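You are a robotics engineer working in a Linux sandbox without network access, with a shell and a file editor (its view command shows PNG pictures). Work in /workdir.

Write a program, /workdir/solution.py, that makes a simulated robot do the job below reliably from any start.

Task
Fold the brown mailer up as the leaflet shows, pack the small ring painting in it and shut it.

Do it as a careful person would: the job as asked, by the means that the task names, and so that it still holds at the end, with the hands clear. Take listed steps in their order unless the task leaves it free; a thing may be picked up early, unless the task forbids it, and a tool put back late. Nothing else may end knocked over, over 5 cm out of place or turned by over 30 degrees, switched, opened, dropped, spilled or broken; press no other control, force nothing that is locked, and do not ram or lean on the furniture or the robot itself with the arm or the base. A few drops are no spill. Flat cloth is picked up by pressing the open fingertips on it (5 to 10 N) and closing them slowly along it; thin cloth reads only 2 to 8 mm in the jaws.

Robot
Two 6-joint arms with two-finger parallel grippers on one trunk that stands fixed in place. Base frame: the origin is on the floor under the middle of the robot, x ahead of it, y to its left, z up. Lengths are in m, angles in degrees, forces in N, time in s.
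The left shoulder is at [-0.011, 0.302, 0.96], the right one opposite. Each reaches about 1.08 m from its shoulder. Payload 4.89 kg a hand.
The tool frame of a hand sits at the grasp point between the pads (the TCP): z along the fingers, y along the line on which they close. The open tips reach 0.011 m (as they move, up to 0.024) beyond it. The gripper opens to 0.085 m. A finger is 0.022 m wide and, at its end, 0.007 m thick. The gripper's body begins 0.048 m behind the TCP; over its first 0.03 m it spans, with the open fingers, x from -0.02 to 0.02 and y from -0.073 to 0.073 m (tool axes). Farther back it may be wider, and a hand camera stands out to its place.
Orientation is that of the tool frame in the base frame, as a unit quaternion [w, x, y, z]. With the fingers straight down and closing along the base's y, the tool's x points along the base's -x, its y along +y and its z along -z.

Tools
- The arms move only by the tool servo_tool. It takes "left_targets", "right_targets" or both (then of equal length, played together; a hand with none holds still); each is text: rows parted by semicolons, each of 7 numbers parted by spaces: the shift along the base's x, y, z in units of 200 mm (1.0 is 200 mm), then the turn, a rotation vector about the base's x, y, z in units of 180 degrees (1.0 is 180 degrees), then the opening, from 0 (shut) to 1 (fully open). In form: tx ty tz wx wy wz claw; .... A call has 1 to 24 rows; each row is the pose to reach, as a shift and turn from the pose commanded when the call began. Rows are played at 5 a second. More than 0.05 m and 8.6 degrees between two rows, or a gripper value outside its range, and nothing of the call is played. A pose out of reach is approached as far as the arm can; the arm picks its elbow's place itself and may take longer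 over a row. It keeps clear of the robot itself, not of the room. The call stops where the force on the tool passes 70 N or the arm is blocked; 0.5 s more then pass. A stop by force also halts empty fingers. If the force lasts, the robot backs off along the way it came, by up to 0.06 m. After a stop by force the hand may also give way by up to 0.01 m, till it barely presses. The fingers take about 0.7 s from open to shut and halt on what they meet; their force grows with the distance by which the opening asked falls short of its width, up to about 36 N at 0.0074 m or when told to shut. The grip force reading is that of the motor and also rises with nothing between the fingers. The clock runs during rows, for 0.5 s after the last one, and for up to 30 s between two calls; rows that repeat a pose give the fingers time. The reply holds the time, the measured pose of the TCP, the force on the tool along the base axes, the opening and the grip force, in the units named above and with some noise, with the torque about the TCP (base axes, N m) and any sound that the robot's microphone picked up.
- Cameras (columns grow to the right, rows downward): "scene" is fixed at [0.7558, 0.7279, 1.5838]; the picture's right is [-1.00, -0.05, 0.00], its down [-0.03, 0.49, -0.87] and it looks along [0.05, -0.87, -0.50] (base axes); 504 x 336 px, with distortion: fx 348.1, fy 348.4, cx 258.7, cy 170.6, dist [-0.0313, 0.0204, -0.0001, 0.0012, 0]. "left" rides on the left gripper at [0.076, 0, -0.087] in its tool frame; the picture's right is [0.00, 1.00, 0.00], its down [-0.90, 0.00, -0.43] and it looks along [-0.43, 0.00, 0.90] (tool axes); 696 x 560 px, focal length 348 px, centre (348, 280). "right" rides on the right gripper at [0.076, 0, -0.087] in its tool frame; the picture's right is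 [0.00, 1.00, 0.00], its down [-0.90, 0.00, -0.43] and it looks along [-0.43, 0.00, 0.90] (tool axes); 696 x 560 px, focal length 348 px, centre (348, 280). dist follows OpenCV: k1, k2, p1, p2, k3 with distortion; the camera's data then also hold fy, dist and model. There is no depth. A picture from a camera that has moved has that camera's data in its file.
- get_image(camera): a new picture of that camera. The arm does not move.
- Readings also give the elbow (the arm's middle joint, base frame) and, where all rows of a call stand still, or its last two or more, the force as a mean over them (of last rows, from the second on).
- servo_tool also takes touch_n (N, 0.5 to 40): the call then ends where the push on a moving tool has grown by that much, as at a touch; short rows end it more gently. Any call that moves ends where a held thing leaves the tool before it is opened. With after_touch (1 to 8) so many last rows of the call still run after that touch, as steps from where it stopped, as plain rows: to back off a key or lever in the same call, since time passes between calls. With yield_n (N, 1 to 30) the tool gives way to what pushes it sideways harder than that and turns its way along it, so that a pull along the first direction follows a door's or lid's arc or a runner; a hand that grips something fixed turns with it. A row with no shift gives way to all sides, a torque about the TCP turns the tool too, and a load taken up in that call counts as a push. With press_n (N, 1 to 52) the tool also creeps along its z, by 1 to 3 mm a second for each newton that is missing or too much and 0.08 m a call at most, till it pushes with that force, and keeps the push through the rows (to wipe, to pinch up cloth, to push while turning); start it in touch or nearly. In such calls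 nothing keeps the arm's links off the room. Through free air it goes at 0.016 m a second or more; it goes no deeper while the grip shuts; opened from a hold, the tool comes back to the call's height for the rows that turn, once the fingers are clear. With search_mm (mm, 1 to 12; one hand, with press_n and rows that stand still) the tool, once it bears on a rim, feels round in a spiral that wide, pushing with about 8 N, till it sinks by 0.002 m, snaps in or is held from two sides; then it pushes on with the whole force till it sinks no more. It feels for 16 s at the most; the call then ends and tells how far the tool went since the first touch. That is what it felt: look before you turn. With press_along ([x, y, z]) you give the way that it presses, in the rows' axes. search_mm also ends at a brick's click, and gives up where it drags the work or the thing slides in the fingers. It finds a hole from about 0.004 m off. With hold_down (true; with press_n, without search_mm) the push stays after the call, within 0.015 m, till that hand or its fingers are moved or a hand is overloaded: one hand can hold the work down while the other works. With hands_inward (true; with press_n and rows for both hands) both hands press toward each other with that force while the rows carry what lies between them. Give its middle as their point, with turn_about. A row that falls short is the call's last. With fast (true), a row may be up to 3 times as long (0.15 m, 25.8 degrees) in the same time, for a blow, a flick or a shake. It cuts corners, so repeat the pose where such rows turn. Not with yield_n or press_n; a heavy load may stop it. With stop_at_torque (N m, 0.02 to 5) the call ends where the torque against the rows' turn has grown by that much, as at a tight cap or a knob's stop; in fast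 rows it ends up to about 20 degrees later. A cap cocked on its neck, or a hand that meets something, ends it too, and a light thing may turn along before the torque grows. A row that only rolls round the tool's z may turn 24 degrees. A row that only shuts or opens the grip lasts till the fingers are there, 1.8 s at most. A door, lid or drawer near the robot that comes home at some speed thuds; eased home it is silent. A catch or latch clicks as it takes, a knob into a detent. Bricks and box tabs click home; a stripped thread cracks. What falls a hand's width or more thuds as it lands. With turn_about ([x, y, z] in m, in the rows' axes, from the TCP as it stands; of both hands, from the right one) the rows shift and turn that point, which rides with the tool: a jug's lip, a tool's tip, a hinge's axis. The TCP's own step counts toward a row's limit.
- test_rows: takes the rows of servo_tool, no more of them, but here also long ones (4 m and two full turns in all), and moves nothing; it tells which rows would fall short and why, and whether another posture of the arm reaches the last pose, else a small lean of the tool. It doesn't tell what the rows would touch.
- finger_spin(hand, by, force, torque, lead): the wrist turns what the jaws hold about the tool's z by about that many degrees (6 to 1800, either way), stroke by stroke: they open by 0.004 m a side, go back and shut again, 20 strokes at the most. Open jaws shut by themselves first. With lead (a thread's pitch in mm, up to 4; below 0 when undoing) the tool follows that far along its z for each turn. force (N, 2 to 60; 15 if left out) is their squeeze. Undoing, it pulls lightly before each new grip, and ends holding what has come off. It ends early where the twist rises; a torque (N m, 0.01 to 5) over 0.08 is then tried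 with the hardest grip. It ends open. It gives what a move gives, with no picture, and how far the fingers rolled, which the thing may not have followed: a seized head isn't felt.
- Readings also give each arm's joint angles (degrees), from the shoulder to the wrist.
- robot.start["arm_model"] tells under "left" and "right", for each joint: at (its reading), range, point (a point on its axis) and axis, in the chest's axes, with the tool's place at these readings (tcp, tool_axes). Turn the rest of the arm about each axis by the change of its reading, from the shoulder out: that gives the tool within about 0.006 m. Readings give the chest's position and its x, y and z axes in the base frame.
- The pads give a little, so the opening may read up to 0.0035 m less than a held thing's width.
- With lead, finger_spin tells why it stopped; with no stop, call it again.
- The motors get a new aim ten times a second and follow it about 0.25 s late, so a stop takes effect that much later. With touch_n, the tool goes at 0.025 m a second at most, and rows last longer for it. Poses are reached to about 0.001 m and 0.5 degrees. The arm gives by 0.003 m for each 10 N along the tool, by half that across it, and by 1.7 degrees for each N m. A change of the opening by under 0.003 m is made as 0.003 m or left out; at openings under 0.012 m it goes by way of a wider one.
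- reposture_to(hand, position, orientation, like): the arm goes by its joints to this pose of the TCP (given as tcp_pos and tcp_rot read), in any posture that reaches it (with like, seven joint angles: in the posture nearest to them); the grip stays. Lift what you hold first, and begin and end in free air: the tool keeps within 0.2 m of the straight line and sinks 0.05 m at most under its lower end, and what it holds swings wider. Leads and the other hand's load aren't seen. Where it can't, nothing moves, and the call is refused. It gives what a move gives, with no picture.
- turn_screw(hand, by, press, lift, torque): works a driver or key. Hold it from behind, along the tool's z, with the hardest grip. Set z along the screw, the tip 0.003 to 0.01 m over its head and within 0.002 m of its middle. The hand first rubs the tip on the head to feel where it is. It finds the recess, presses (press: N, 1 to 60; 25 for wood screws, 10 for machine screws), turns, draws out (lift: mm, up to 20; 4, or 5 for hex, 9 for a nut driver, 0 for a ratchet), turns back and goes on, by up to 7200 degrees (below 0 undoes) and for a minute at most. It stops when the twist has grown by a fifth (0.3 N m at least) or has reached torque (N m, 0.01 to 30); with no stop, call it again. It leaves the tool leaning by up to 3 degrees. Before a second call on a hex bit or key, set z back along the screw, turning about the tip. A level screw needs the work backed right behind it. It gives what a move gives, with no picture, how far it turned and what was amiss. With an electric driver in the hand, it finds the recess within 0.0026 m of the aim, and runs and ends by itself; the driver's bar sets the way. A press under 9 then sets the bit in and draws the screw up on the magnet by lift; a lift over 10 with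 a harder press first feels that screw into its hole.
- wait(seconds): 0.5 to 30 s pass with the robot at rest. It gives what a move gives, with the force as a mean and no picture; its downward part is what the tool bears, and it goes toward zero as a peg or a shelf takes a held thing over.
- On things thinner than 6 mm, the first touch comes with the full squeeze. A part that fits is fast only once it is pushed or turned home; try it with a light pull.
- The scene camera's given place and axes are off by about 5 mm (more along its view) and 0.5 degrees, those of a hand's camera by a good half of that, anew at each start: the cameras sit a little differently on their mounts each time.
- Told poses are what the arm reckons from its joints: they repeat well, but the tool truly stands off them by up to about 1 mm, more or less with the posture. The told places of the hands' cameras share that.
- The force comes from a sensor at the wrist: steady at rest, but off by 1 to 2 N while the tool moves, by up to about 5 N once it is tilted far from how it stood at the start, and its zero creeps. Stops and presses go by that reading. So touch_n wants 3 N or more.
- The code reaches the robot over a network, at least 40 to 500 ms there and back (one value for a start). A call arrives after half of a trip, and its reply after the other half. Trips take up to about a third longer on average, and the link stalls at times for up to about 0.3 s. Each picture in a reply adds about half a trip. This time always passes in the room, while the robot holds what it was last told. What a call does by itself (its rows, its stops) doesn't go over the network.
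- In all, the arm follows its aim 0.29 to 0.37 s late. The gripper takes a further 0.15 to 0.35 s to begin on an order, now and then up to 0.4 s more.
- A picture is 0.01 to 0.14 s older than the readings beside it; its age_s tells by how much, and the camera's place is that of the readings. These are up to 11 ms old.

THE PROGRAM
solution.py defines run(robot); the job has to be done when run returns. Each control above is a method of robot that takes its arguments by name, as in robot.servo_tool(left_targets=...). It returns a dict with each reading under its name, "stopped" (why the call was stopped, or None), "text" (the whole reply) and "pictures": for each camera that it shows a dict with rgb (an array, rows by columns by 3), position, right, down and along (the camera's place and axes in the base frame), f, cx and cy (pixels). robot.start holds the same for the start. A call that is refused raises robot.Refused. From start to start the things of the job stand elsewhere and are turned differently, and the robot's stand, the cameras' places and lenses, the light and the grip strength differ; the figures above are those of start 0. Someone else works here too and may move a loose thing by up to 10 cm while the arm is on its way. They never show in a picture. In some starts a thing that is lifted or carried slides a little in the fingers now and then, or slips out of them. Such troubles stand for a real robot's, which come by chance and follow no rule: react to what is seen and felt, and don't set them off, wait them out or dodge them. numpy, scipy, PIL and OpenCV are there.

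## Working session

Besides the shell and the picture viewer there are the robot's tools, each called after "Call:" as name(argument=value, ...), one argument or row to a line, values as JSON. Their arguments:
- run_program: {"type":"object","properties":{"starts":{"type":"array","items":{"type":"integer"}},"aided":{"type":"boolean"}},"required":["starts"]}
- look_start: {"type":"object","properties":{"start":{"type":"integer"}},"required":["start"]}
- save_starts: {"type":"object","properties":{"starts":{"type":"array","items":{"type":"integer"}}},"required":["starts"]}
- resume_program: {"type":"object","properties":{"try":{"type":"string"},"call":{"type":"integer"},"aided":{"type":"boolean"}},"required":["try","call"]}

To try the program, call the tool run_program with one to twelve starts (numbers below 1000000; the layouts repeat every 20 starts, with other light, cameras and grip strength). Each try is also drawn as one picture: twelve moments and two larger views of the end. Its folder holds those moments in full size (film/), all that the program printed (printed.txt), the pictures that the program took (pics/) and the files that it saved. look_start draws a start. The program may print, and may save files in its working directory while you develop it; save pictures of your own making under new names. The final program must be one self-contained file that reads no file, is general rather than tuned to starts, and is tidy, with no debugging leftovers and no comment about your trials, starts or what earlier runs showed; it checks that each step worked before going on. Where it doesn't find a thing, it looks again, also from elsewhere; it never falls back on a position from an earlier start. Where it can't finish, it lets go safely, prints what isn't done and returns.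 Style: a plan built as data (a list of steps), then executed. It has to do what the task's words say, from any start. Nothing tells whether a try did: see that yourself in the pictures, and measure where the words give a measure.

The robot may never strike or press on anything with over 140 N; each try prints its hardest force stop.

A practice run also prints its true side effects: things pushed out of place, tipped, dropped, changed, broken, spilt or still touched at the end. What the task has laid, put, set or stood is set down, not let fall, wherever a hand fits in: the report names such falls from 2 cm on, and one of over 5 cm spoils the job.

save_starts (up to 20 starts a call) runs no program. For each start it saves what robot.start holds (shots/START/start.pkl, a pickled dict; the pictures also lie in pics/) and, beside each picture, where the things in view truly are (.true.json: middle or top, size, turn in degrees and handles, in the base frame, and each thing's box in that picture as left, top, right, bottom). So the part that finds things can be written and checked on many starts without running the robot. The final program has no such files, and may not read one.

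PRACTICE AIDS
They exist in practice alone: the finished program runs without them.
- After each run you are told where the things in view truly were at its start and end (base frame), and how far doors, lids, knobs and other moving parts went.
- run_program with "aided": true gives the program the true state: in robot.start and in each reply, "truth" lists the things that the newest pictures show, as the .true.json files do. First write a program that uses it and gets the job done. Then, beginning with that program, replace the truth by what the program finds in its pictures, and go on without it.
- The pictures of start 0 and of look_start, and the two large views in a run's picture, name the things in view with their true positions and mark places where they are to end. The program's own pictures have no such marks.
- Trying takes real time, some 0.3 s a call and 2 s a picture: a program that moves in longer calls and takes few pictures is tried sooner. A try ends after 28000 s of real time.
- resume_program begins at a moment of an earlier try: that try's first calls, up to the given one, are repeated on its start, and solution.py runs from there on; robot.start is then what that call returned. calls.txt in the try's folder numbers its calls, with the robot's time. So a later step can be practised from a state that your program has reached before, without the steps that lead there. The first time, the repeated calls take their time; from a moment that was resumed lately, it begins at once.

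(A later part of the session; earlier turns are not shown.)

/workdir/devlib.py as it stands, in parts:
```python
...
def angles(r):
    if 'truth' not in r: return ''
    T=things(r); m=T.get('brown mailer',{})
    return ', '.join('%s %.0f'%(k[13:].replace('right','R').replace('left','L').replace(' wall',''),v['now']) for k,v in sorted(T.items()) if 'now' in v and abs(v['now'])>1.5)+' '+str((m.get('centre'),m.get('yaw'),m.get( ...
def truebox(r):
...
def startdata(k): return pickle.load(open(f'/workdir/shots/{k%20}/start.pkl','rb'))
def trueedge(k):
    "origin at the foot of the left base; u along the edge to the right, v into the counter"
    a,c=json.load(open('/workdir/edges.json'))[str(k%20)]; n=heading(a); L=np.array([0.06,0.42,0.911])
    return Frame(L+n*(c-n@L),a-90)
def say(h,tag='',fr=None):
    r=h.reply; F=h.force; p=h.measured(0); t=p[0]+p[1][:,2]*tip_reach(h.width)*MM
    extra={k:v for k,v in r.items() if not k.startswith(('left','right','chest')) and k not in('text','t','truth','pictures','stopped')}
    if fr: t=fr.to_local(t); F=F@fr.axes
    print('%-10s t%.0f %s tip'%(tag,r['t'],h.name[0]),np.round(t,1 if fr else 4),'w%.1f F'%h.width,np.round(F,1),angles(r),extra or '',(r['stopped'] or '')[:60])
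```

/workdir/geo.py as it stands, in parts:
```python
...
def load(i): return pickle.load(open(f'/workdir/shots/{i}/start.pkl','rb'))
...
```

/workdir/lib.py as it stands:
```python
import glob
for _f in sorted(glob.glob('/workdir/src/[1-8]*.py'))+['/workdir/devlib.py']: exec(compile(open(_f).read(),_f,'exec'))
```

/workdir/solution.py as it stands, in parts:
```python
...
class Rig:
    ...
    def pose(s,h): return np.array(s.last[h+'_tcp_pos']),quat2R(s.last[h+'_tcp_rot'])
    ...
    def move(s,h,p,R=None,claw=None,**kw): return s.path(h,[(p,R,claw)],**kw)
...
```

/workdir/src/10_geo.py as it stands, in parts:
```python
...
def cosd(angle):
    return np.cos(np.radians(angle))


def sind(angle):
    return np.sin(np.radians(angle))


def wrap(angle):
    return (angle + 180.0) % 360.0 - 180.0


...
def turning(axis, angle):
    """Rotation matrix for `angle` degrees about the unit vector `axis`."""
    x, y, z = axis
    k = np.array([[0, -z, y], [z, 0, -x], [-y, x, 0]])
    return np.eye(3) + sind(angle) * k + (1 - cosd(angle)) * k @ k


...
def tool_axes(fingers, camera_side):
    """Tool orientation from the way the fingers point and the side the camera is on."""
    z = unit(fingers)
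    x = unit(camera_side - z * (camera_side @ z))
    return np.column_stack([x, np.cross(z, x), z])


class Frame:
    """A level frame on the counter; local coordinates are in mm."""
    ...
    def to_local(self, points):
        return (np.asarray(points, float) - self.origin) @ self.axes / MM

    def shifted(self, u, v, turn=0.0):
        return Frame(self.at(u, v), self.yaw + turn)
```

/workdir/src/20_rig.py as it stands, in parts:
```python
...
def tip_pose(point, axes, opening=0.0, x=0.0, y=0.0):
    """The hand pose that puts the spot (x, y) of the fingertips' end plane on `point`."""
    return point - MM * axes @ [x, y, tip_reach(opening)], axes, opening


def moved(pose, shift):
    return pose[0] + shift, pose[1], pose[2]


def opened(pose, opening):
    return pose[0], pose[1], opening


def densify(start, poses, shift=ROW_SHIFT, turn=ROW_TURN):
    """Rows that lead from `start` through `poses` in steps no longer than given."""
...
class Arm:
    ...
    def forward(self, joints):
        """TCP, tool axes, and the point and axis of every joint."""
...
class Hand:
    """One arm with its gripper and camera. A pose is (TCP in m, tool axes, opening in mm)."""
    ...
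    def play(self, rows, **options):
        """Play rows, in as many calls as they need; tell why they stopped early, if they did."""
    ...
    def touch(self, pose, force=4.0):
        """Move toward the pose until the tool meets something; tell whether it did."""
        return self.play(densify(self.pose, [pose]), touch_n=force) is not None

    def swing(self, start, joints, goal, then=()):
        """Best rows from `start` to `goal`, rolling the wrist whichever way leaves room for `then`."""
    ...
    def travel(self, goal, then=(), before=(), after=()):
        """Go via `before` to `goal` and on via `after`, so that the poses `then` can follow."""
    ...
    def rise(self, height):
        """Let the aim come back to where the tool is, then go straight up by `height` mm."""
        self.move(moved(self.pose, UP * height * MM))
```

View /workdir/start0/pics/000_scene.png

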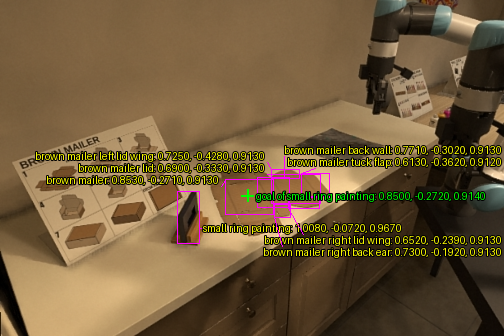

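```bash
cd /workdir && python3 -c "
import json,glob
f=sorted(glob.glob('shots/2/pics/*true.json'));print(f)
d=json.load(open([x for x in f if 'scene' in x][0]))
t=d['things'] if isinstance(d,dict) else d
print([k for k in d] if isinstance(d,dict) else '')
for x in t: print(x)
"; cat geo.py; ls runs/009_start2 runs/009_start2/*| head -60; tail -30 runs/009_start2/printed.txt
```

```text
['shots/2/pics/000_left.true.json', 'shots/2/pics/000_right.true.json', 'shots/2/pics/000_scene.true.json']
['time_s', 'things']
{'name': 'brown mailer', 'centre': [0.745, -0.301, 0.913], 'size': [0.186, 0.123, 0.003], 'yaw': -132.0, 'tilt': 0, 'foot_top_z': [0.911, 0.914], 'box': [285, 210, 382, 275]}
{'name': 'small ring painting', 'centre': [0.99, -0.064, 0.967], 'size': [0.127, 0.089, 0.017], 'yaw': -8.0, 'tilt': 90, 'foot_top_z': [0.923, 1.012], 'box': [245, 131, 268, 181]}
{'name': 'brown mailer inside', 'top': [0.748, -0.304, 0.914], 'size': [0.142, 0.096], 'yaw': -132.0}
{'name': 'brown mailer right front ear', 'centre': [0.602, -0.329, 0.913], 'handles': [[0.59, -0.348, 0.913]], 'moves': 'turns', 'axis': [-0.74, 0.67, 0.0], 'pivot': [0.619, -0.308, 0.913], 'now': -0.0, 'shut_open': [90.0, 0.0], 'box': [321, 274, 357, 300]}
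{'name': 'brown mailer right inner wall', 'centre': [0.625, -0.434, 0.913], 'handles': [[0.613, -0.447, 0.913]], 'moves': 'turns', 'axis': [-0.74, 0.67, 0.0], 'pivot': [0.642, -0.414, 0.913], 'now': 0.0, 'shut_open': [90.0, 0.0], 'box': [362, 269, 422, 310]}
{'name': 'brown mailer right wall top', 'centre': [0.645, -0.412, 0.913], 'moves': 'turns', 'axis': [-0.74, 0.67, 0.0], 'pivot': [0.647, -0.409, 0.913], 'now': -0.0, 'shut_open': [90.0, 0.0], 'box': [360, 267, 403, 292]}
{'name': 'brown mailer right outer wall', 'centre': [0.665, -0.39, 0.913], 'moves': 'turns', 'axis': [-0.74, 0.67, 0.0], 'pivot': [0.683, -0.37, 0.913], 'now': -0.0, 'shut_open': [90.0, 0.0], 'box': [340, 252, 402, 293]}
import numpy as np, cv2, pickle, json
def load(i): return pickle.load(open(f'/workdir/shots/{i}/start.pkl','rb'))
def truth(i):
    th={}
    for c in ['scene','left','right']:
        for t in json.load(open(f'/workdir/shots/{i}/pics/000_{c}.true.json'))['things']: th[t['name']]=t
    return th
def camR(p): return np.array([p['right'],p['down'],p['along']],float)
def project(p,X):
    X=np.asarray(X,float); c=(X-np.array(p['position']))@camR(p).T
    x=c[...,0]/c[...,2]; y=c[...,1]/c[...,2]
    if 'dist' in p:
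        k1,k2,p1,p2,k3=p['dist']; r=x*x+y*y; s=1+k1*r+k2*r*r+k3*r**3
        x,y=x*s+2*p1*x*y+p2*(r+2*x*x), y*s+p1*(r+2*y*y)+2*p2*x*y
    return np.stack([p['f']*x+p['cx'],p.get('fy',p['f'])*y+p['cy']],-1)
def ray(p,uv):
    uv=np.asarray(uv,float).reshape(-1,2)
    K=np.array([[p['f'],0,p['cx']],[0,p.get('fy',p['f']),p['cy']],[0,0,1]])
    n=cv2.undistortPoints(uv.reshape(-1,1,2),K,np.array(p.get('dist',[0,0,0,0,0]),float)).reshape(-1,2)
    return np.c_[n,np.ones(len(n))]@camR(p)
def onz(p,uv,z):
    r=ray(p,uv); o=np.array(p['position'])
    return o+r*((z-o[2])/r[:,2])[:,None]
def ortho(p,z,x0,x1,y0,y1,res):
    xs=np.arange(x1,x0,-res); ys=np.arange(y1,y0,-res)
    X,Y=np.meshgrid(xs,ys,indexing='ij'); P=np.stack([X,Y,np.full_like(X,z)],-1)
    uv=project(p,P).astype(np.float32)
    c=(P-np.array(p['position']))@camR(p).T
    bad=(c[...,2]<0.02)|(np.hypot(c[...,0],c[...,1])>1.5*c[...,2]); uv[bad]=-10
    return cv2.remap(p['rgb'],uv[...,0],uv[...,1],cv2.INTER_LINEAR)
def loadpic(path):
    p=json.load(open(path+'.json')); p['rgb']=cv2.imread(path+'.png')[...,::-1].copy(); return p
def boxortho(p,c,yaw,z,u0=-0.22,u1=0.22,v0=-0.14,v1=0.31,res=0.0003):
    a=np.radians(yaw); U=np.array([np.cos(a),np.sin(a),0]); V=np.array([-np.sin(a),np.cos(a),0])
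    us=np.arange(u0,u1,res); vs=np.arange(v1,v0,-res)
    P=np.array([c[0],c[1],z])+us[None,:,None]*U+vs[:,None,None]*V
    uv=project(p,P).astype(np.float32)
    return cv2.remap(p['rgb'],uv[...,0],uv[...,1],cv2.INTER_CUBIC)
runs/009_start2/calls.txt
runs/009_start2/film.png
runs/009_start2/printed.txt
runs/009_start2/solution.py

runs/009_start2:
calls.txt
film
film.png
pics
printed.txt
solution.py

runs/009_start2/film:
00_0s.png
01_7s.png
02_14s.png
03_21s.png
04_30s.png
05_36s.png
06_47s.png
07_55s.png
08_60s.png
09_67s.png
10_72s.png
11_74s.png

runs/009_start2/pics:
019_right.json
019_right.png
052_right.json
052_right.png
{} ([0.745, -0.301, 0.912], -132.0, 0)
    {} ([0.745, -0.301, 0.912], -132.0, 0) [-1.3, -0.1, 8.0] [-0.03, 0.06, 0.0] [0.7448, -0.3012, 0.9245]
    {} ([0.731, -0.317, 0.912], -132.0, 0) [1.9, 1.1, 7.2] [0.21, -0.16, -0.01] [0.726, -0.3226, 0.9238]
    {} ([0.745, -0.303, 0.912], -132.0, 0) [-2.6, -2.3, 7.3] [-0.11, 0.14, -0.02] [0.7449, -0.3024, 0.9241]
    {} ([0.732, -0.317, 0.912], -131.0, 0) [1.5, 1.5, 7.2] [0.17, 0.01, -0.02] [0.7261, -0.3222, 0.9243]
    {} ([0.745, -0.304, 0.912], -132.0, 0) [-1.8, -2.3, 7.9] [-0.14, 0.17, -0.04] [0.7443, -0.3019, 0.9242]
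    {} ([0.736, -0.314, 0.912], -131.0, 0) [2.0, 1.9, 5.4] [0.17, -0.06, 0.0] [0.726, -0.3221, 0.924]
    {} ([0.744, -0.306, 0.912], -132.0, 0) [-2.6, -4.0, 6.9] [-0.05, 0.12, 0.01] [0.7441, -0.3018, 0.9244]
    {} ([0.744, -0.306, 0.912], -132.0, 0) [-1.2, -0.8, 6.1] [0.13, 0.04, 0.0] [0.664, -0.3953, 0.9246]
    {} ([0.743, -0.306, 0.912], -132.0, 0) [-0.6, -0.1, 6.2] [0.08, 0.08, -0.18] [0.6641, -0.3948, 0.9247]
75 2.585392781943585
85 2.385392781943607
87 0.18539278194351638
89 2.285392781943507
right err [ 0.2  0.3 -0.1] 0.0 F [1.8, -1.3, -0.7] None t 74.1 [3.5, 41.4, 0.0, 56.6, 62.6, 119.9, 145.2] 
```

```bash
cd /workdir && ls v | head -80; ls runs/008_start2/pics runs/005_start9/pics runs/002_start0/pics
```

```text
a.png
leaf.png
o002.png
o004.png
o007.png
ortho.png
scenes0.png
scenes1.png
runs/002_start0/pics:
000_left.json
000_left.png
000_right.json
000_right.png
000_scene.json
000_scene.png
002_right.json
002_right.png
004_right.json
004_right.png
007_right.json
007_right.png
009_right.json
009_right.png
011_right.json
011_right.png
014_right.json
014_right.png
015_scene.json
015_scene.png

runs/005_start9/pics:
000_left.json
000_left.png
000_right.json
000_right.png
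000_scene.json
000_scene.png
010_right.json
010_right.png
041_left.json
041_left.png

runs/008_start2/pics:
000_left.json
000_left.png
000_right.json
000_right.png
000_scene.json
000_scene.png
004_left.json
004_left.png
007_left.json
007_left.png
010_left.json
010_left.png
013_left.json
013_left.png
018_right.json
018_right.png
```

View /workdir/v/leaf.png

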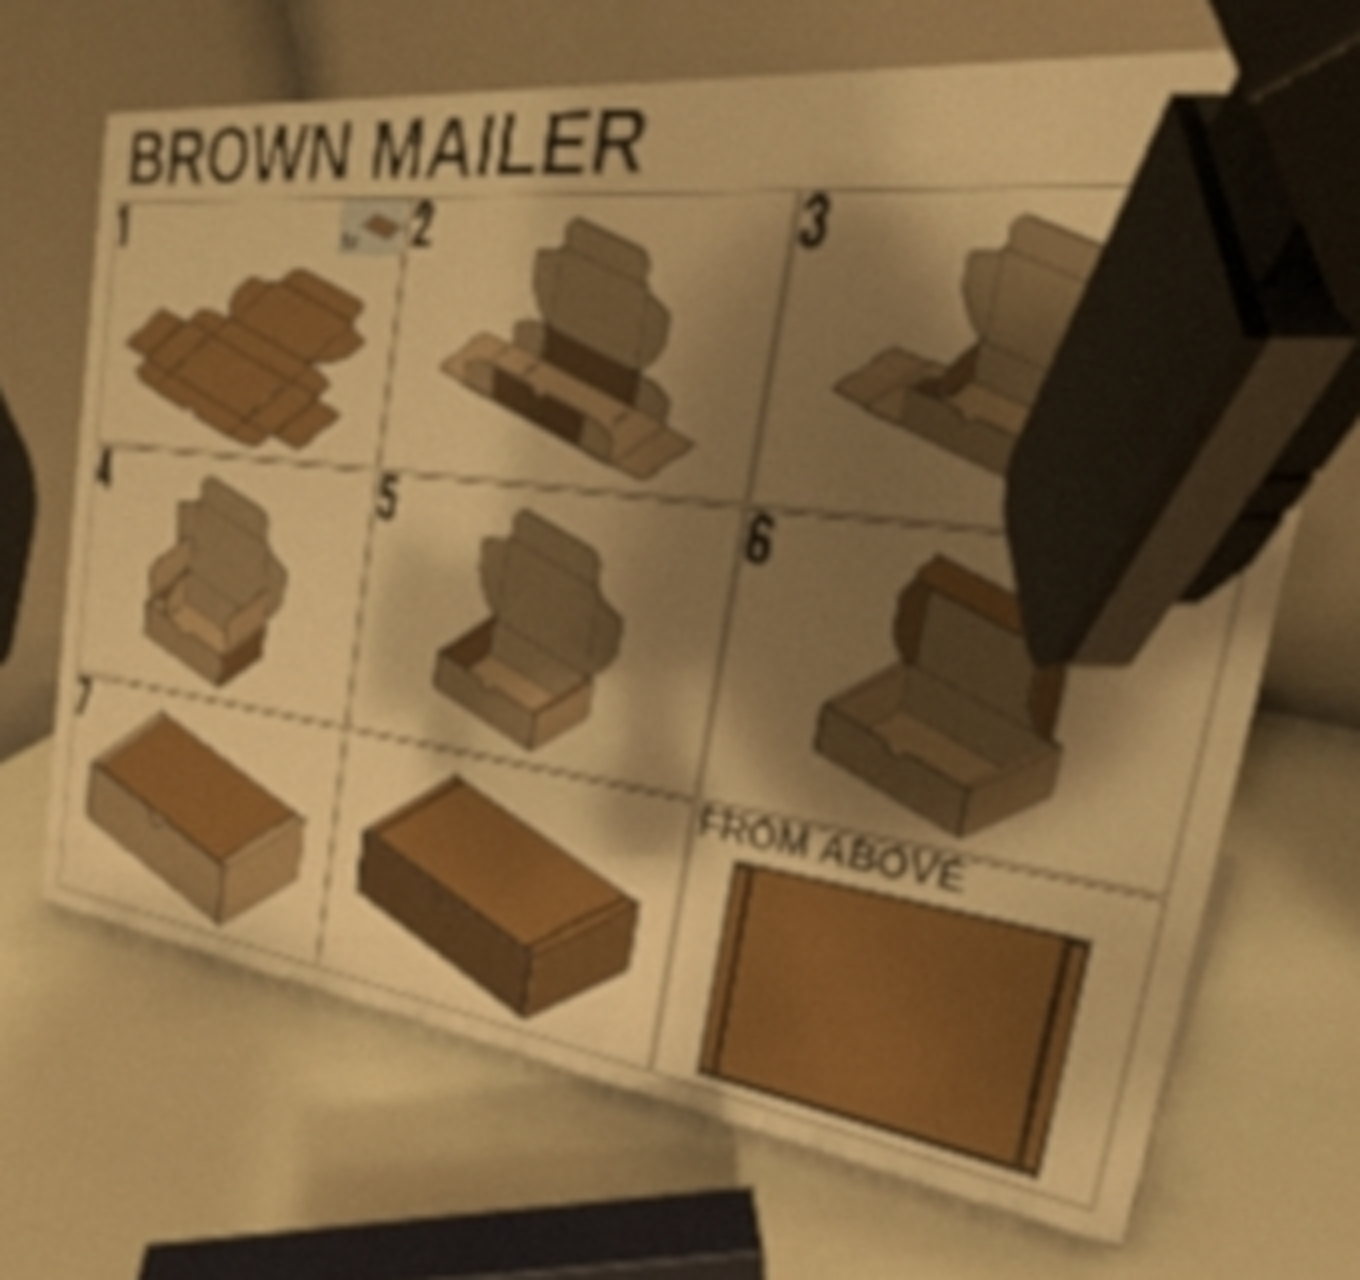

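View /workdir/runs/009_start2/film.png

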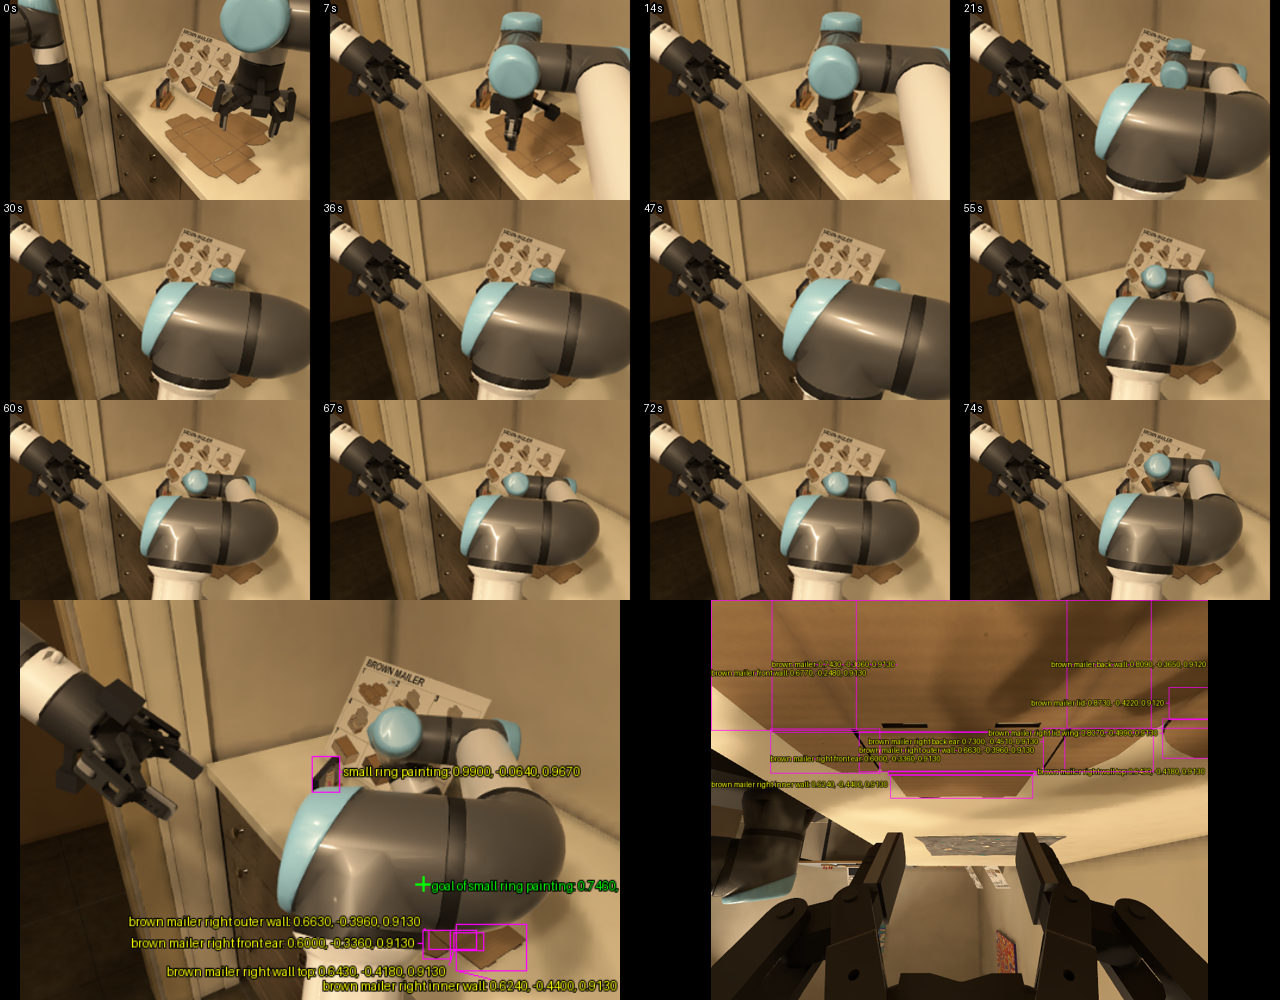

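View /workdir/runs/008_start2/pics/018_right.png

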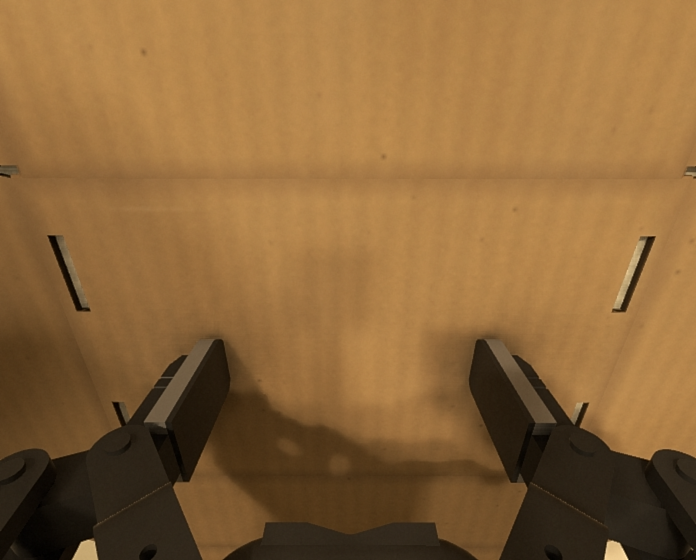

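```bash
cd /workdir && mkdir -p exp && cat > exp/plan1.py <<'EOF'
from lib import *
k=2
S=startdata(k); E=trueedge(k)
for n in ('left','right'):
    a=Arm(S['arm_model'][n],np.array(S['chest position']))
    print(n,a.zero,a.range.tolist()); print(E.to_local(a.points).round(0))
EOF
PYTHONPATH=. python3 exp/plan1.py; sed -n 1,200p runs/009_start2/solution.py | tail -50
```

```text
        al=unit(np.array(target)-eye); dn=-np.array(up,float); dn=unit(dn-al*(dn@al)); rt=np.cross(dn,al)
        C=np.c_[rt,dn,al]; Ct=np.c_[[0,1,0],[-0.9027,0,-0.4303],[-0.4303,0,0.9027]]
        R=C@Ct.T; p=np.array(eye)-R@np.array([0.076,0,-0.087])
        s.move(h,p,R); return s.r.get_image(camera=h)
def things(r):
    t=r['truth']; t=t['things'] if isinstance(t,dict) else t
    return {x['name']:x for x in t}
def angles(r):
    T=things(r); m=T.get('brown mailer',{})
    return str({k[13:]:v['now'] for k,v in T.items() if 'now' in v and abs(v['now'])>0.5})+' '+str((m.get('centre'),m.get('yaw'),m.get('tilt')))
def boxpose(r):
    "least squares over the base and the hinges that ride on it"
    T=things(r); ref={'brown mailer':('centre',0,0),'brown mailer back wall':('pivot',0,61.5),'brown mailer front wall':('pivot',0,-61.5),'brown mailer left outer wall':('pivot',-93.2,0),'brown mailer right outer wall':('pivot',93.2,0)}
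    A=[];Bq=[]
    for k,(f,u,v) in ref.items():
        if k in T: A.append([u/1000,v/1000]); Bq.append(T[k][f][:2])
    yaw=np.radians(T['brown mailer']['yaw']); A=np.array(A);Bq=np.array(Bq)
    R=np.array([[np.cos(yaw),-np.sin(yaw)],[np.sin(yaw),np.cos(yaw)]])
    if len(A)>=4:
        a=A-A.mean(0); b=Bq-Bq.mean(0); y2=np.arctan2((a[:,0]*b[:,1]-a[:,1]*b[:,0]).sum(),(a*b).sum()); yaw=yaw+0.5*((y2-yaw+np.pi)%(2*np.pi)-np.pi)
        R=np.array([[np.cos(yaw),-np.sin(yaw)],[np.sin(yaw),np.cos(yaw)]])
    c=(Bq-A@R.T).mean(0); U=np.array([np.cos(yaw),np.sin(yaw),0]); V=np.cross(Z,U); C=np.array([*c,0.911])
    return C,U,V,(lambda u,v,z: C+(u*U+v*V+z*Z)/1000)
def run(robot):
    g=Rig(robot)
    r=robot.get_image(camera='right')
    C,U,V,B=boxpose(r); print(angles(r))
    def rep(r): print('   ',angles(r),r['right_ft_force'],r['right_wrist_torque'],r['right_tcp_pos'])
    p,R=g.cmd['right']; p=p-0.004*Z; rep(g.path('right',[(p,R,1)]*2,say=False))
    for st in (0.002,0.005,0.02):
        p,R=g.cmd['right']; rep(g.path('right',[(p+0.03*U,R,1)],step=st,say=False))
        p,R=g.cmd['right']; rep(g.path('right',[(p-0.03*U,R,1)],step=st,say=False))
    p,R=g.cmd['right']; r=g.move('right',p+0.04*Z,say=False)
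    C,U,V,B=boxpose(r)
    # outer wall, turning
    R=frame(-Z,-U)
    g.move('right',B(120,0,50),R,1,say=False); g.move('right',B(120,0,18),R,1,say=False); g.move('right',B(120,0,5),R,1,touch_n=3,say=False)
    p,R=g.cmd['right']; p=p-0.003*Z; rep(g.path('right',[(p,R,1)]*2,say=False))
    rep(g.path('right',[(p,rot(Z,15)@R,1)],ang=2,say=False))
    r=g.move('right',p+0.04*Z,say=False)
    C,U,V,B=boxpose(r)
    # slots
    R=frame(-Z+U,-U); w=0.058
    low=tip(w)*R[:,2]+0.011*R[:,0]*np.sign(-R[2,0])
    for u in (75,85,87,89):
        g.move('right',B(u,0,20)-low,R,w/0.085,say=False); g.move('right',B(u,0,6)-low,R,say=False)
        g.move('right',B(u,0,-3)-low,R,touch_n=4,say=False); print(u,(g.pose('right')[0]+low-C)[2]*1000)
        if u==87: robot.get_image(camera='right')
        g.move('right',g.cmd['right'][0]+0.01*Z,say=False)
    p,R=g.cmd['right']; g.move('right',p+0.05*Z)Traceback (most recent call last):
  File "/workdir/exp/plan1.py", line 1, in <module>
    from lib import *
  File "/workdir/lib.py", line 2, in <module>
    for _f in sorted(glob.glob('/workdir/src/[1-8]*.py'))+['/workdir/devlib.py']: exec(compile(open(_f).read(),_f,'exec'))
                                                                                  ~~~~^^^^^^^^^^^^^^^^^^^^^^^^^^^^^^^^^^^^
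  File "/workdir/src/10_geo.py", line 1, in <module>
    import cv2
ModuleNotFoundError: No module named 'cv2'
```

```bash
cd /workdir && echo "PP=$PYTHONPATH"; cat > py <<'EOF'
#!/bin/bash
cd /workdir; PYTHONPATH=/workdir:$PYTHONPATH exec python3 "$@"
EOF
chmod +x py; ./py exp/plan1.py
```

```text
left [24.67  2.33 83.55 85.93 90.02 24.8 ] [[-170.0, 170.0], [-95.0, 112.0], [2.0, 164.0], [-66.0, 273.0], [-170.0, 170.0], [-175.0, 175.0]]
[[   0. -802.   49.]
 [ 129. -753.   49.]
 [   0. -784.  473.]
 [-139. -418.  502.]
 [ -20. -373.  502.]
 [ -55. -280.  402.]]
right [-16.41 -20.21  91.44  71.24  90.12 -16.43] [[-170.0, 170.0], [-95.0, 112.0], [2.0, 164.0], [-66.0, 273.0], [-170.0, 170.0], [-175.0, 175.0]]
[[ 589. -203.   49.]
 [ 468. -270.   49.]
 [ 654. -335.  448.]
 [ 474.  -11.  574.]
 [ 363.  -72.  574.]
 [ 314.   15.  474.]]
```

```bash
cd /workdir && cat > exp/common.py <<'EOF'
class W: pass
def setup(robot,k):
    w=W(); S=startdata(k); w.robot=robot
    w.L=Hand(robot,'left',S); w.R=Hand(robot,'right',S); w.E=trueedge(k)
    return w
def seebox(w,cam='scene'):
    r=w.robot.get_image(camera=cam); b=truebox(r)
    print('box',w.E.to_local(b.origin).round(1),'rel %.1f'%wrap(b.yaw-w.E.yaw),angles(r)); return b
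def slot_pose(box,side,lean,tilt,cam_up,opening,z):
    fingers=-UP*cosd(tilt)-lean*box.u*sind(tilt)
    axes=tool_axes(fingers,UP if cam_up else -UP)
    return tip_pose(box.at(side*87,0,z),axes,opening,x=-11 if cam_up else 11)
def carry(w,h,box,stations,opening=70,tilt=35,press=5,step=0.02,turn=5):
    "stations: list of Frames"
    frames=[box]
    for g in stations:
        a=frames[-1]; n=int(max(1,abs(g.yaw-a.yaw)/15))
        ca,cg=a.at(0,58),g.at(0,58)
        for t in np.arange(1,n+1)/n:
            f=Frame(ca+t*(cg-ca),a.yaw+t*(g.yaw-a.yaw)).shifted(0,-58); frames.append(f)
    best=None
    for side in (1,-1):
        if min(w.E.to_local(f.at(side*87,s*36))[1] for f in frames for s in (1,-1))<12: continue
        for lean in (1,-1):
            for cam_up in (True,False):
                P=[slot_pose(f,side,lean,tilt,cam_up,opening,0) for f in frames]
                above=moved(P[0],UP*0.08)
                rows,trail,room=h.swing(h.pose,h.joints,above,P)
                if trail is None: continue
                out=max(w.E.to_local(h.arm.forward(j)[2][5])[1]-w.E.to_local(h.arm.forward(j)[2][5])[0]*0.7 for j in trail[len(rows):])
                score=min(room,25)*10-out*0.3+(20 if cam_up else 0)
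                print('  cand',side,lean,cam_up,'room %.0f out %.0f'%(room,out))
                if room>3 and (best is None or score>best[0]): best=(score,side,lean,cam_up,P)
    _,side,lean,cam_up,P=best; print('chosen',side,lean,cam_up)
    h.travel(moved(P[0],UP*0.08),then=P,after=[moved(P[0],UP*0.010)])
    h.move(h.pose,settle=2); f0=h.force; say(h,'above',box)
    h.touch(moved(P[0],-UP*0.004),3); say(h,'touch',box)
    dz=(h.pose[0]-P[0][0])[2]; print('sunk to',dz*1000)
    rows=densify(h.pose,[moved(p,UP*dz) for p in P[1:]],step,turn)
    for i in range(0,len(rows),22):
        off=h.pose[0][2]-P[0][0][2]-dz
        why=h.play([moved(r,UP*off) for r in rows[i:i+22]],press_n=press,press_along=[0,0,-1]); say(h,'carry',w.E)
    h.rise(15); h.rise(60)
EOF
cat > exp/e10.py <<'EOF'
def run(robot):
    w=setup(robot,2); E=w.E
    box=seebox(w)
    C=E.at(100,135)
    d=wrap(E.yaw+180-box.yaw)
    st=[Frame(C,box.yaw).shifted(0,-58),Frame(C,box.yaw+d).shifted(0,-58),Frame(E.at(80,81.5),box.yaw+d)]
    carry(w,w.R,box,st)
    seebox(w); seebox(w,'right')
EOF
cat > mk.sh <<'EOF'
#!/bin/bash
# mk.sh exp.py : library + development helpers + experiment
cd /workdir; cat src/[1-8]*.py devlib.py exp/common.py "$@" > solution.py; python3 -m py_compile solution.py
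EOF
./mk.sh exp/e10.py
```

```text
(no output)
```

Call:
run_program(
  starts=[2],
  aided=true,
)

```text
start 2: the program ran to its end; ended at 26 s after 11 calls; force stops 0; side effects: none; picture: runs/010_start2/film.png
truly, at the start (base frame, m): brown mailer middle [0.745, -0.301, 0.913], turned -132.0 degrees; small ring painting middle [0.99, -0.064, 0.967], turned -8.0 degrees; brown mailer inside top [0.748, -0.304, 0.914], turned -132.0 degrees; brown mailer right front ear middle [0.602, -0.329, 0.913], turned to -0.0 degrees (shut 90.0, open 0.0); brown mailer right inner wall middle [0.625, -0.434, 0.913], turned to 0.0 degrees (shut 90.0, open 0.0); brown mailer right wall top middle [0.645, -0.412, 0.913], turned to -0.0 degrees (shut 90.0, open 0.0); brown mailer right outer wall middle [0.665, -0.39, 0.913], turned to -0.0 degrees (shut 90.0, open 0.0)
truly, at the end (base frame, m): brown mailer middle [0.711, -0.282, 0.913], turned -115.0 degrees; small ring painting middle [0.99, -0.064, 0.967], turned -8.0 degrees; brown mailer inside top [0.715, -0.284, 0.914], turned -115.0 degrees; brown mailer left front ear middle [0.683, -0.139, 0.913], turned to 0.0 degrees (shut 90.0, open 0.0); brown mailer front wall middle [0.632, -0.245, 0.913], turned to -0.0 degrees (shut 90.0, open 0.0); brown mailer left outer wall middle [0.762, -0.174, 0.913], turned to 0.0 degrees (shut 90.0, open 0.0); brown mailer left wall top middle [0.775, -0.147, 0.913], turned to 0.0 degrees (shut 90.0, open 0.0); brown mailer left inner wall middle [0.787, -0.12, 0.913], turned to 0.0 degrees (shut 90.0, open 0.0); brown mailer left back ear middle [0.839, -0.213, 0.913], turned to 0.0 degrees (shut 90.0, open 0.0); brown mailer back wall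 middle [0.791, -0.32, 0.913], turned to -0.0 degrees (shut 90.0, open 0.0); brown mailer right front ear middle [0.583, -0.351, 0.913], turned to 0.0 degrees (shut 90.0, open 0.0); brown mailer right outer wall middle [0.66, -0.391, 0.913], turned to 0.0 degrees (shut 90.0, open 0.0); brown mailer left lid wing middle [0.914, -0.266, 0.913], turned to 0.0 degrees (shut 90.0, open 0.0); brown mailer lid middle [0.869, -0.357, 0.912], turned to 0.0 degrees (shut 90.0, open 0.0); picture holder middle [0.99, -0.064, 0.928], turned -8.0 degrees; side cupboard drawer middle [0.6, -0.513, 0.753], slid to 0.0 (shut 0.0, open 0.4)
truly, parts that move: brown mailer right front ear turns from 90 (shut) to 0 (open) degrees: -0 at the start, -0 to -0 on the way, 0 at the end; brown mailer right inner wall turns from 90 (shut) to 0 (open) degrees: 0 at the start, 0 to 0.1 on the way, 0.1 at the end; brown mailer right wall top turns from 90 (shut) to 0 (open) degrees: -0 at the start, -0.1 to 0.1 on the way, 0.1 at the end; brown mailer right outer wall turns from 90 (shut) to 0 (open) degrees: -0 at the start, -0 to -0 on the way, 0 at the end; brown mailer right back ear turns from 90 (shut) to 0 (open) degrees: -0 at the start, -0 to -0 on the way, 0 at the end; brown mailer back wall turns from 90 (shut) to 0 (open) degrees: -0.1 at the start, -0.1 to -0 on the way, -0 at the end; brown mailer front wall turns from 90 (shut) to 0 (open) degrees: -0 at the start, -0 to -0 on the way, -0 at the end; brown mailer right lid wing turns from 90 (shut) to 0 (open) degrees: 0 at the start, 0 to 0 on the way, 0 at the end
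box [ 16.6 192.    0. ] rel 3.5  ([0.745, -0.301, 0.913], -132.0, 0)
  cand 1 1 True room 28 out 282
  cand 1 1 False room -38 out 282
  cand 1 -1 True room -55 out 177
  cand 1 -1 False room 33 out 177
chosen 1 -1 False
above      t7 r tip [96.  -0.1 16.6] w70.3 F [-0.3  1.7 -0.4]  ([0.745, -0.301, 0.913], -132.0, 0)  
touch      t8 r tip [95.7  0.   6.8] w70.3 F [-0.3  1.4  0.5]  ([0.745, -0.301, 0.913], -132.0, 0) {'stopped in row 1 (right hand)': "the force on the tool changed by as much as was asked; the commanded pose now lies on the row's line, as far along as the tool got"} stopped in row 1 (right hand): the force on the tool changed
sunk to 0.395258621372907
carry      t14 r tip [198.3 187.1   8.7] w70.7 F [-1.1 -2.4  3.8]  ([0.686, -0.315, 0.912], -121.0, 0)  
carry      t19 r tip [ 50.2 235.6   8.5] w70.7 F [ 2.3 -0.8  4.6]  ([0.72, -0.308, 0.912], -112.0, 0)  
carry      t23 r tip [-17.   81.4   9. ] w70.7 F [1.8 1.1 3.9]  ([0.711, -0.282, 0.913], -115.0, 0)  
box [ 28.  154.9   0. ] rel 20.3  ([0.711, -0.282, 0.913], -115.0, 0)
box [ 28.  154.9   0. ] rel 20.3  ([0.711, -0.282, 0.913], -115.0, 0)
```

```bash
cd /workdir && cat runs/010_start2/calls.txt | cut -c1-200; cat > exp/e11.py <<'EOF'
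def run(robot):
    w=setup(robot,2); E=w.E; h=w.R
    box=seebox(w,'right')
    h.pose=opened(h.pose,70)
    def go(tag,du,dv,turn,step,press=5,ang=3):
        b=truebox(h.reply) if 'truth' in h.reply else box
        c=b.at(0,58); R=turning(UP,turn); p=h.pose
        P=[(c+turning(UP,t*turn)@(p[0]-c)+t*MM*(du*b.u+dv*b.v),turning(UP,t*turn)@p[1],70) for t in np.linspace(0,1,5)[1:]]
        h.play(densify(p,P,step,ang),press_n=press,press_along=[0,0,-1]); say(h,tag,truebox(h.reply))
    h.play([h.pose]*3,press_n=5,press_along=[0,0,-1]); say(h,'press',box)
    go('-u slow',-30,0,0,0.004)
    go('+u slow',30,0,0,0.004)
    go('-v slow',0,-30,0,0.004)
    go('+v slow',0,30,0,0.004)
    go('turn+',0,0,20,0.004)
    go('turn-',0,0,-20,0.004)
    go('-v fast',0,-60,0,0.015)
    go('+u fast',60,0,0,0.015)
    robot.get_image(camera='right')
EOF
./mk.sh exp/e11.py
```

```text
1 0.1 s get_image
2 5.3 s servo_tool
3 6.9 s servo_tool
4 8.5 s servo_tool
5 13.8 s servo_tool
6 19.1 s servo_tool
7 22.8 s servo_tool
8 23.9 s servo_tool
9 25.2 s servo_tool
10 25.4 s get_image
11 25.8 s get_image
```

Call:
resume_program(
  try="010_start2",
  call=4,
  aided=true,
)

```text
start 2: the program ran to its end; ended at 31 s after 11 calls; force stops 0; side effects: art box right front ear is still touched; art box right side is still touched; picture: runs/011_start2/film.png
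truly, at the start (base frame, m): brown mailer middle [0.745, -0.301, 0.913], turned -132.0 degrees; small ring painting middle [0.99, -0.064, 0.967], turned -8.0 degrees; brown mailer inside top [0.748, -0.304, 0.914], turned -132.0 degrees; brown mailer right front ear middle [0.602, -0.329, 0.913], turned to -0.0 degrees (shut 90.0, open 0.0); brown mailer right inner wall middle [0.625, -0.434, 0.913], turned to 0.0 degrees (shut 90.0, open 0.0); brown mailer right wall top middle [0.645, -0.412, 0.913], turned to -0.0 degrees (shut 90.0, open 0.0); brown mailer right outer wall middle [0.665, -0.39, 0.913], turned to -0.0 degrees (shut 90.0, open 0.0)
truly, at the end (base frame, m): brown mailer middle [0.714, -0.295, 0.912], turned -137.0 degrees; small ring painting middle [0.99, -0.064, 0.967], turned -8.0 degrees; brown mailer inside top [0.717, -0.298, 0.914], turned -137.0 degrees; brown mailer right outer wall middle [0.627, -0.377, 0.912], turned to -0.0 degrees (shut 90.0, open 0.0); brown mailer right wall top middle [0.605, -0.398, 0.912], turned to 0.1 degrees (shut 90.0, open 0.0); brown mailer right front ear middle [0.569, -0.312, 0.913], turned to -0.0 degrees (shut 90.0, open 0.0); brown mailer right inner wall middle [0.584, -0.418, 0.913], turned to 0.0 degrees (shut 90.0, open 0.0); brown mailer right back ear middle [0.688, -0.439, 0.913], turned to 0.0 degrees (shut 90.0, open 0.0); brown mailer front wall middle [0.654, -0.231, 0.913], turned to 0.0 degrees (shut 90.0, open 0.0); brown mailer back wall middle [0.774, -0.359, 0.912], turned to -0.0 degrees (shut 90.0, open 0.0); side cupboard drawer middle [0.6, -0.513, 0.753], slid to 0.0 (shut 0.0, open 0.4); brown mailer lid middle [0.834, -0.422, 0.912], turned to 0.0 degrees (shut 90.0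, open 0.0); brown mailer left inner wall middle [0.844, -0.172, 0.913], turned to 0.0 degrees (shut 90.0, open 0.0); grey wiping cloth middle [0.412, -0.763, 0.912], its own corners [[0.206, -0.78, 0.912], [0.42, -0.963, 0.912], [0.608, -0.75, 0.912], [0.394, -0.567, 0.912]], 100% lying open
truly, parts that move: brown mailer right front ear turns from 90 (shut) to 0 (open) degrees: -0 at the start, -0 to -0 on the way, -0 at the end; brown mailer right inner wall turns from 90 (shut) to 0 (open) degrees: 0 at the start, 0 to 0 on the way, 0 at the end; brown mailer right wall top turns from 90 (shut) to 0 (open) degrees: -0 at the start, -0 to 0.1 on the way, 0.1 at the end; brown mailer right outer wall turns from 90 (shut) to 0 (open) degrees: -0 at the start, -0 to -0 on the way, -0 at the end; brown mailer right back ear turns from 90 (shut) to 0 (open) degrees: -0 at the start, -0 to -0 on the way, 0 at the end; brown mailer back wall turns from 90 (shut) to 0 (open) degrees: -0.1 at the start, -0.1 to -0 on the way, -0 at the end; brown mailer front wall turns from 90 (shut) to 0 (open) degrees: -0 at the start, -0 to -0 on the way, 0 at the end; brown mailer right lid wing turns from 90 (shut) to 0 (open) degrees: 0 at the start, 0 to 0 on the way, 0 at the end
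box [ 16.8 192.    0. ] rel 3.4  ([0.745, -0.301, 0.913], -132.0, 0)
press      t10 r tip [95.3  0.5  6.4] w70.7 F [-0.1  1.8  4.1]  ([0.745, -0.301, 0.913], -132.0, 0)  
-u slow    t13 r tip [93.8  1.5  8.1] w70.3 F [3.2 1.3 4.4]  ([0.767, -0.285, 0.912], -136.0, 0)  
+u slow    t15 r tip [100.2  -0.4   8.6] w71.0 F [-4.6  1.4  5.9]  ([0.75, -0.298, 0.912], -134.0, 0)  
-v slow    t18 r tip [101.1 -14.2   9.2] w71.0 F [-0.4  3.6  4.9]  ([0.739, -0.288, 0.912], -134.0, 0)  
+v slow    t20 r tip [102.1   3.    8.4] w71.0 F [-0.2 -1.   5.4]  ([0.747, -0.295, 0.912], -134.0, 0)  
turn+      t24 r tip [105.5  21.    8.8] w71.0 F [-2.9 -0.8  4.8]  ([0.743, -0.308, 0.913], -126.0, 0)  
turn-      t27 r tip [103.8   7.3   8.9] w70.7 F [1.1 2.8 4.9]  ([0.752, -0.294, 0.912], -136.0, 0)  
-v fast    t29 r tip [107.7 -26.1   8.4] w71.0 F [-0.4  3.9  5.6]  ([0.74, -0.278, 0.913], -139.0, 0)  
+u fast    t30 r tip [135.1 -28.2   8.9] w71.0 F [-4.3  1.4  5.9]  ([0.714, -0.295, 0.912], -137.0, 0)
```

```bash
cd /workdir && cat > exp/e11.py <<'EOF'
def run(robot):
    w=setup(robot,2); E=w.E; h=w.R
    box=seebox(w,'right')
    h.pose=opened(h.pose,70)
    def go(tag,du,dv,turn,step,ang=3):
        b=truebox(h.reply) if 'truth' in h.reply else box
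        c=b.at(0,58); R=turning(UP,turn); p=h.pose
        P=[(c+turning(UP,t*turn)@(p[0]-c)+t*MM*(du*b.u+dv*b.v),turning(UP,t*turn)@p[1],70) for t in np.linspace(0,1,5)[1:]]
        h.play(densify(p,P,step,ang)); say(h,tag,truebox(h.reply))
    h.play([h.pose]*3); say(h,'still',box)
    go('-u slow',-30,0,0,0.004)
    robot.get_image(camera='right')
    go('+u slow',30,0,0,0.004)
    go('-v slow',0,-30,0,0.004)
    go('+v slow',0,30,0,0.004)
    go('turn+',0,0,20,0.004)
    go('turn-',0,0,-20,0.004)
    go('-v fast',0,-60,0,0.015)
    go('+u fast',60,0,0,0.015)
    go('turn+ f',0,0,60,0.015,5)
    robot.get_image(camera='right')
EOF
./mk.sh exp/e11.py
```

```text
(no output)
```

Call:
resume_program(
  try="010_start2",
  call=4,
  aided=true,
)

```text
start 2: the program ran to its end; ended at 35 s after 13 calls; force stops 0; side effects: art box right back ear is still touched; art box right inner is still touched; picture: runs/012_start2/film.png
truly, at the start (base frame, m): brown mailer middle [0.745, -0.301, 0.913], turned -132.0 degrees; small ring painting middle [0.99, -0.064, 0.967], turned -8.0 degrees; brown mailer inside top [0.748, -0.304, 0.914], turned -132.0 degrees; brown mailer right front ear middle [0.602, -0.329, 0.913], turned to -0.0 degrees (shut 90.0, open 0.0); brown mailer right inner wall middle [0.625, -0.434, 0.913], turned to 0.0 degrees (shut 90.0, open 0.0); brown mailer right wall top middle [0.645, -0.412, 0.913], turned to -0.0 degrees (shut 90.0, open 0.0); brown mailer right outer wall middle [0.665, -0.39, 0.913], turned to -0.0 degrees (shut 90.0, open 0.0)
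truly, at the end (base frame, m): brown mailer middle [0.705, -0.325, 0.913], turned -119.0 degrees; small ring painting middle [0.99, -0.064, 0.967], turned -8.0 degrees; brown mailer inside top [0.708, -0.327, 0.914], turned -119.0 degrees; brown mailer right back ear middle [0.723, -0.47, 0.912], turned to 0.0 degrees (shut 90.0, open 0.0); brown mailer right outer wall middle [0.646, -0.43, 0.913], turned to -0.0 degrees (shut 90.0, open 0.0); brown mailer right wall top middle [0.631, -0.456, 0.912], turned to -0.0 degrees (shut 90.0, open 0.0); brown mailer right inner wall middle [0.617, -0.482, 0.912], turned to 0.0 degrees (shut 90.0, open 0.0); brown mailer right lid wing middle [0.809, -0.5, 0.913], turned to 0.0 degrees (shut 90.0, open 0.0); brown mailer back wall middle [0.781, -0.369, 0.912], turned to 0.0 degrees (shut 90.0, open 0.0); brown mailer right front ear middle [0.572, -0.385, 0.913], turned to 0.0 degrees (shut 90.0, open 0.0); brown mailer lid middle [0.857, -0.411, 0.913], turned to 0.0 degrees (shut 90.0, open 0.0); brown mailer front wall middle [0.628, -0.282, 0.913], turned to 0.1 degrees (shut 90.0, open 0.0); side cupboard drawer middle [0.6, -0.513, 0.753], slid to 0.0 (shut 0.0, open 0.4); brown mailer tuck flap middle [0.929, -0.451, 0.913], turned to 0.0 degrees (shut 90.0, open 0.0); brown mailer left inner wall middle [0.792, -0.169, 0.913], turned to 0.0 degrees (shut 90.0, open 0.0); grey wiping cloth middle [0.412, -0.763, 0.912], its own corners [[0.206, -0.78, 0.912], [0.42, -0.963, 0.912], [0.608, -0.75, 0.912], [0.394, -0.567, 0.912]], 100% lying open
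truly, parts that move: brown mailer right front ear turns from 90 (shut) to 0 (open) degrees: -0 at the start, -0 to -0 on the way, 0 at the end; brown mailer right inner wall turns from 90 (shut) to 0 (open) degrees: 0 at the start, 0 to 0 on the way, 0 at the end; brown mailer right wall top turns from 90 (shut) to 0 (open) degrees: -0 at the start, -0 to 0.1 on the way, -0 at the end; brown mailer right outer wall turns from 90 (shut) to 0 (open) degrees: -0 at the start, -0 to -0 on the way, -0 at the end; brown mailer right back ear turns from 90 (shut) to 0 (open) degrees: -0 at the start, -0 to -0 on the way, 0 at the end; brown mailer back wall turns from 90 (shut) to 0 (open) degrees: -0.1 at the start, -0.1 to -0 on the way, 0 at the end; brown mailer front wall turns from 90 (shut) to 0 (open) degrees: -0 at the start, -0 to 0.1 on the way, 0.1 at the end; brown mailer right lid wing turns from 90 (shut) to 0 (open) degrees: 0 at the start, 0 to 0 on the way, 0 at the end
box [ 16.8 192.    0. ] rel 3.4  ([0.745, -0.301, 0.913], -132.0, 0)
still      t10 r tip [95.7  0.3  6.9] w70.3 F [-0.3  1.8 -0.2]  ([0.745, -0.301, 0.913], -132.0, 0)  
-u slow    t13 r tip [86.4  1.1  8.8] w70.3 F [2.3 1.9 4.6]  ([0.76, -0.288, 0.912], -134.0, 0)  
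+u slow    t16 r tip [96.2 -0.7  7.2] w70.3 F [-2.1  1.9  1.7]  ([0.745, -0.3, 0.912], -132.0, 0)  
-v slow    t18 r tip [96.6 -7.8  7.8] w70.7 F [-1.1  3.2  1.7]  ([0.731, -0.288, 0.913], -135.0, 0)  
+v slow    t21 r tip [95.2  3.9  7.4] w69.9 F [-0.3  1.2 -0.2]  ([0.739, -0.299, 0.913], -132.0, 0)  
turn+      t24 r tip [99.5 15.6  8.8] w70.7 F [-2.9 -0.7  4.8]  ([0.74, -0.314, 0.912], -124.0, 0)  
turn-      t27 r tip [96.5 -0.9  7.7] w70.3 F [-0.3  1.9  0.7]  ([0.748, -0.3, 0.913], -132.0, 0)  
-v fast    t29 r tip [ 98.4 -15.4   8.2] w71.0 F [-0.2  3.6  2.7]  ([0.721, -0.275, 0.913], -137.0, 0)  
+u fast    t31 r tip [131.9 -18.    8.6] w71.0 F [-3.6  2.   4.7]  ([0.699, -0.289, 0.912], -134.0, 0)  
turn+ f    t34 r tip [133.4  72.7   8.9] w70.7 F [-1.3 -2.1  3.9]  ([0.705, -0.325, 0.913], -119.0, 0)
```

```bash
cd /workdir && ls runs/012_start2/pics && ./py -c "
import cv2,glob,numpy as np
f=sorted(glob.glob('runs/012_start2/pics/*right.png'));print(f)
im=[cv2.resize(cv2.imread(x)[240:480,120:580],None,fx=2.5,fy=2.5,interpolation=cv2.INTER_CUBIC) for x in f[-3:-1]]
cv2.imwrite('v/a.png',np.clip(np.vstack(im)*1.8,0,255).astype(np.uint8))"
```

```text
006_right.json
006_right.png
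010_right.json
010_right.png
023_right.json
023_right.png
['runs/012_start2/pics/006_right.png', 'runs/012_start2/pics/010_right.png', 'runs/012_start2/pics/023_right.png']
```

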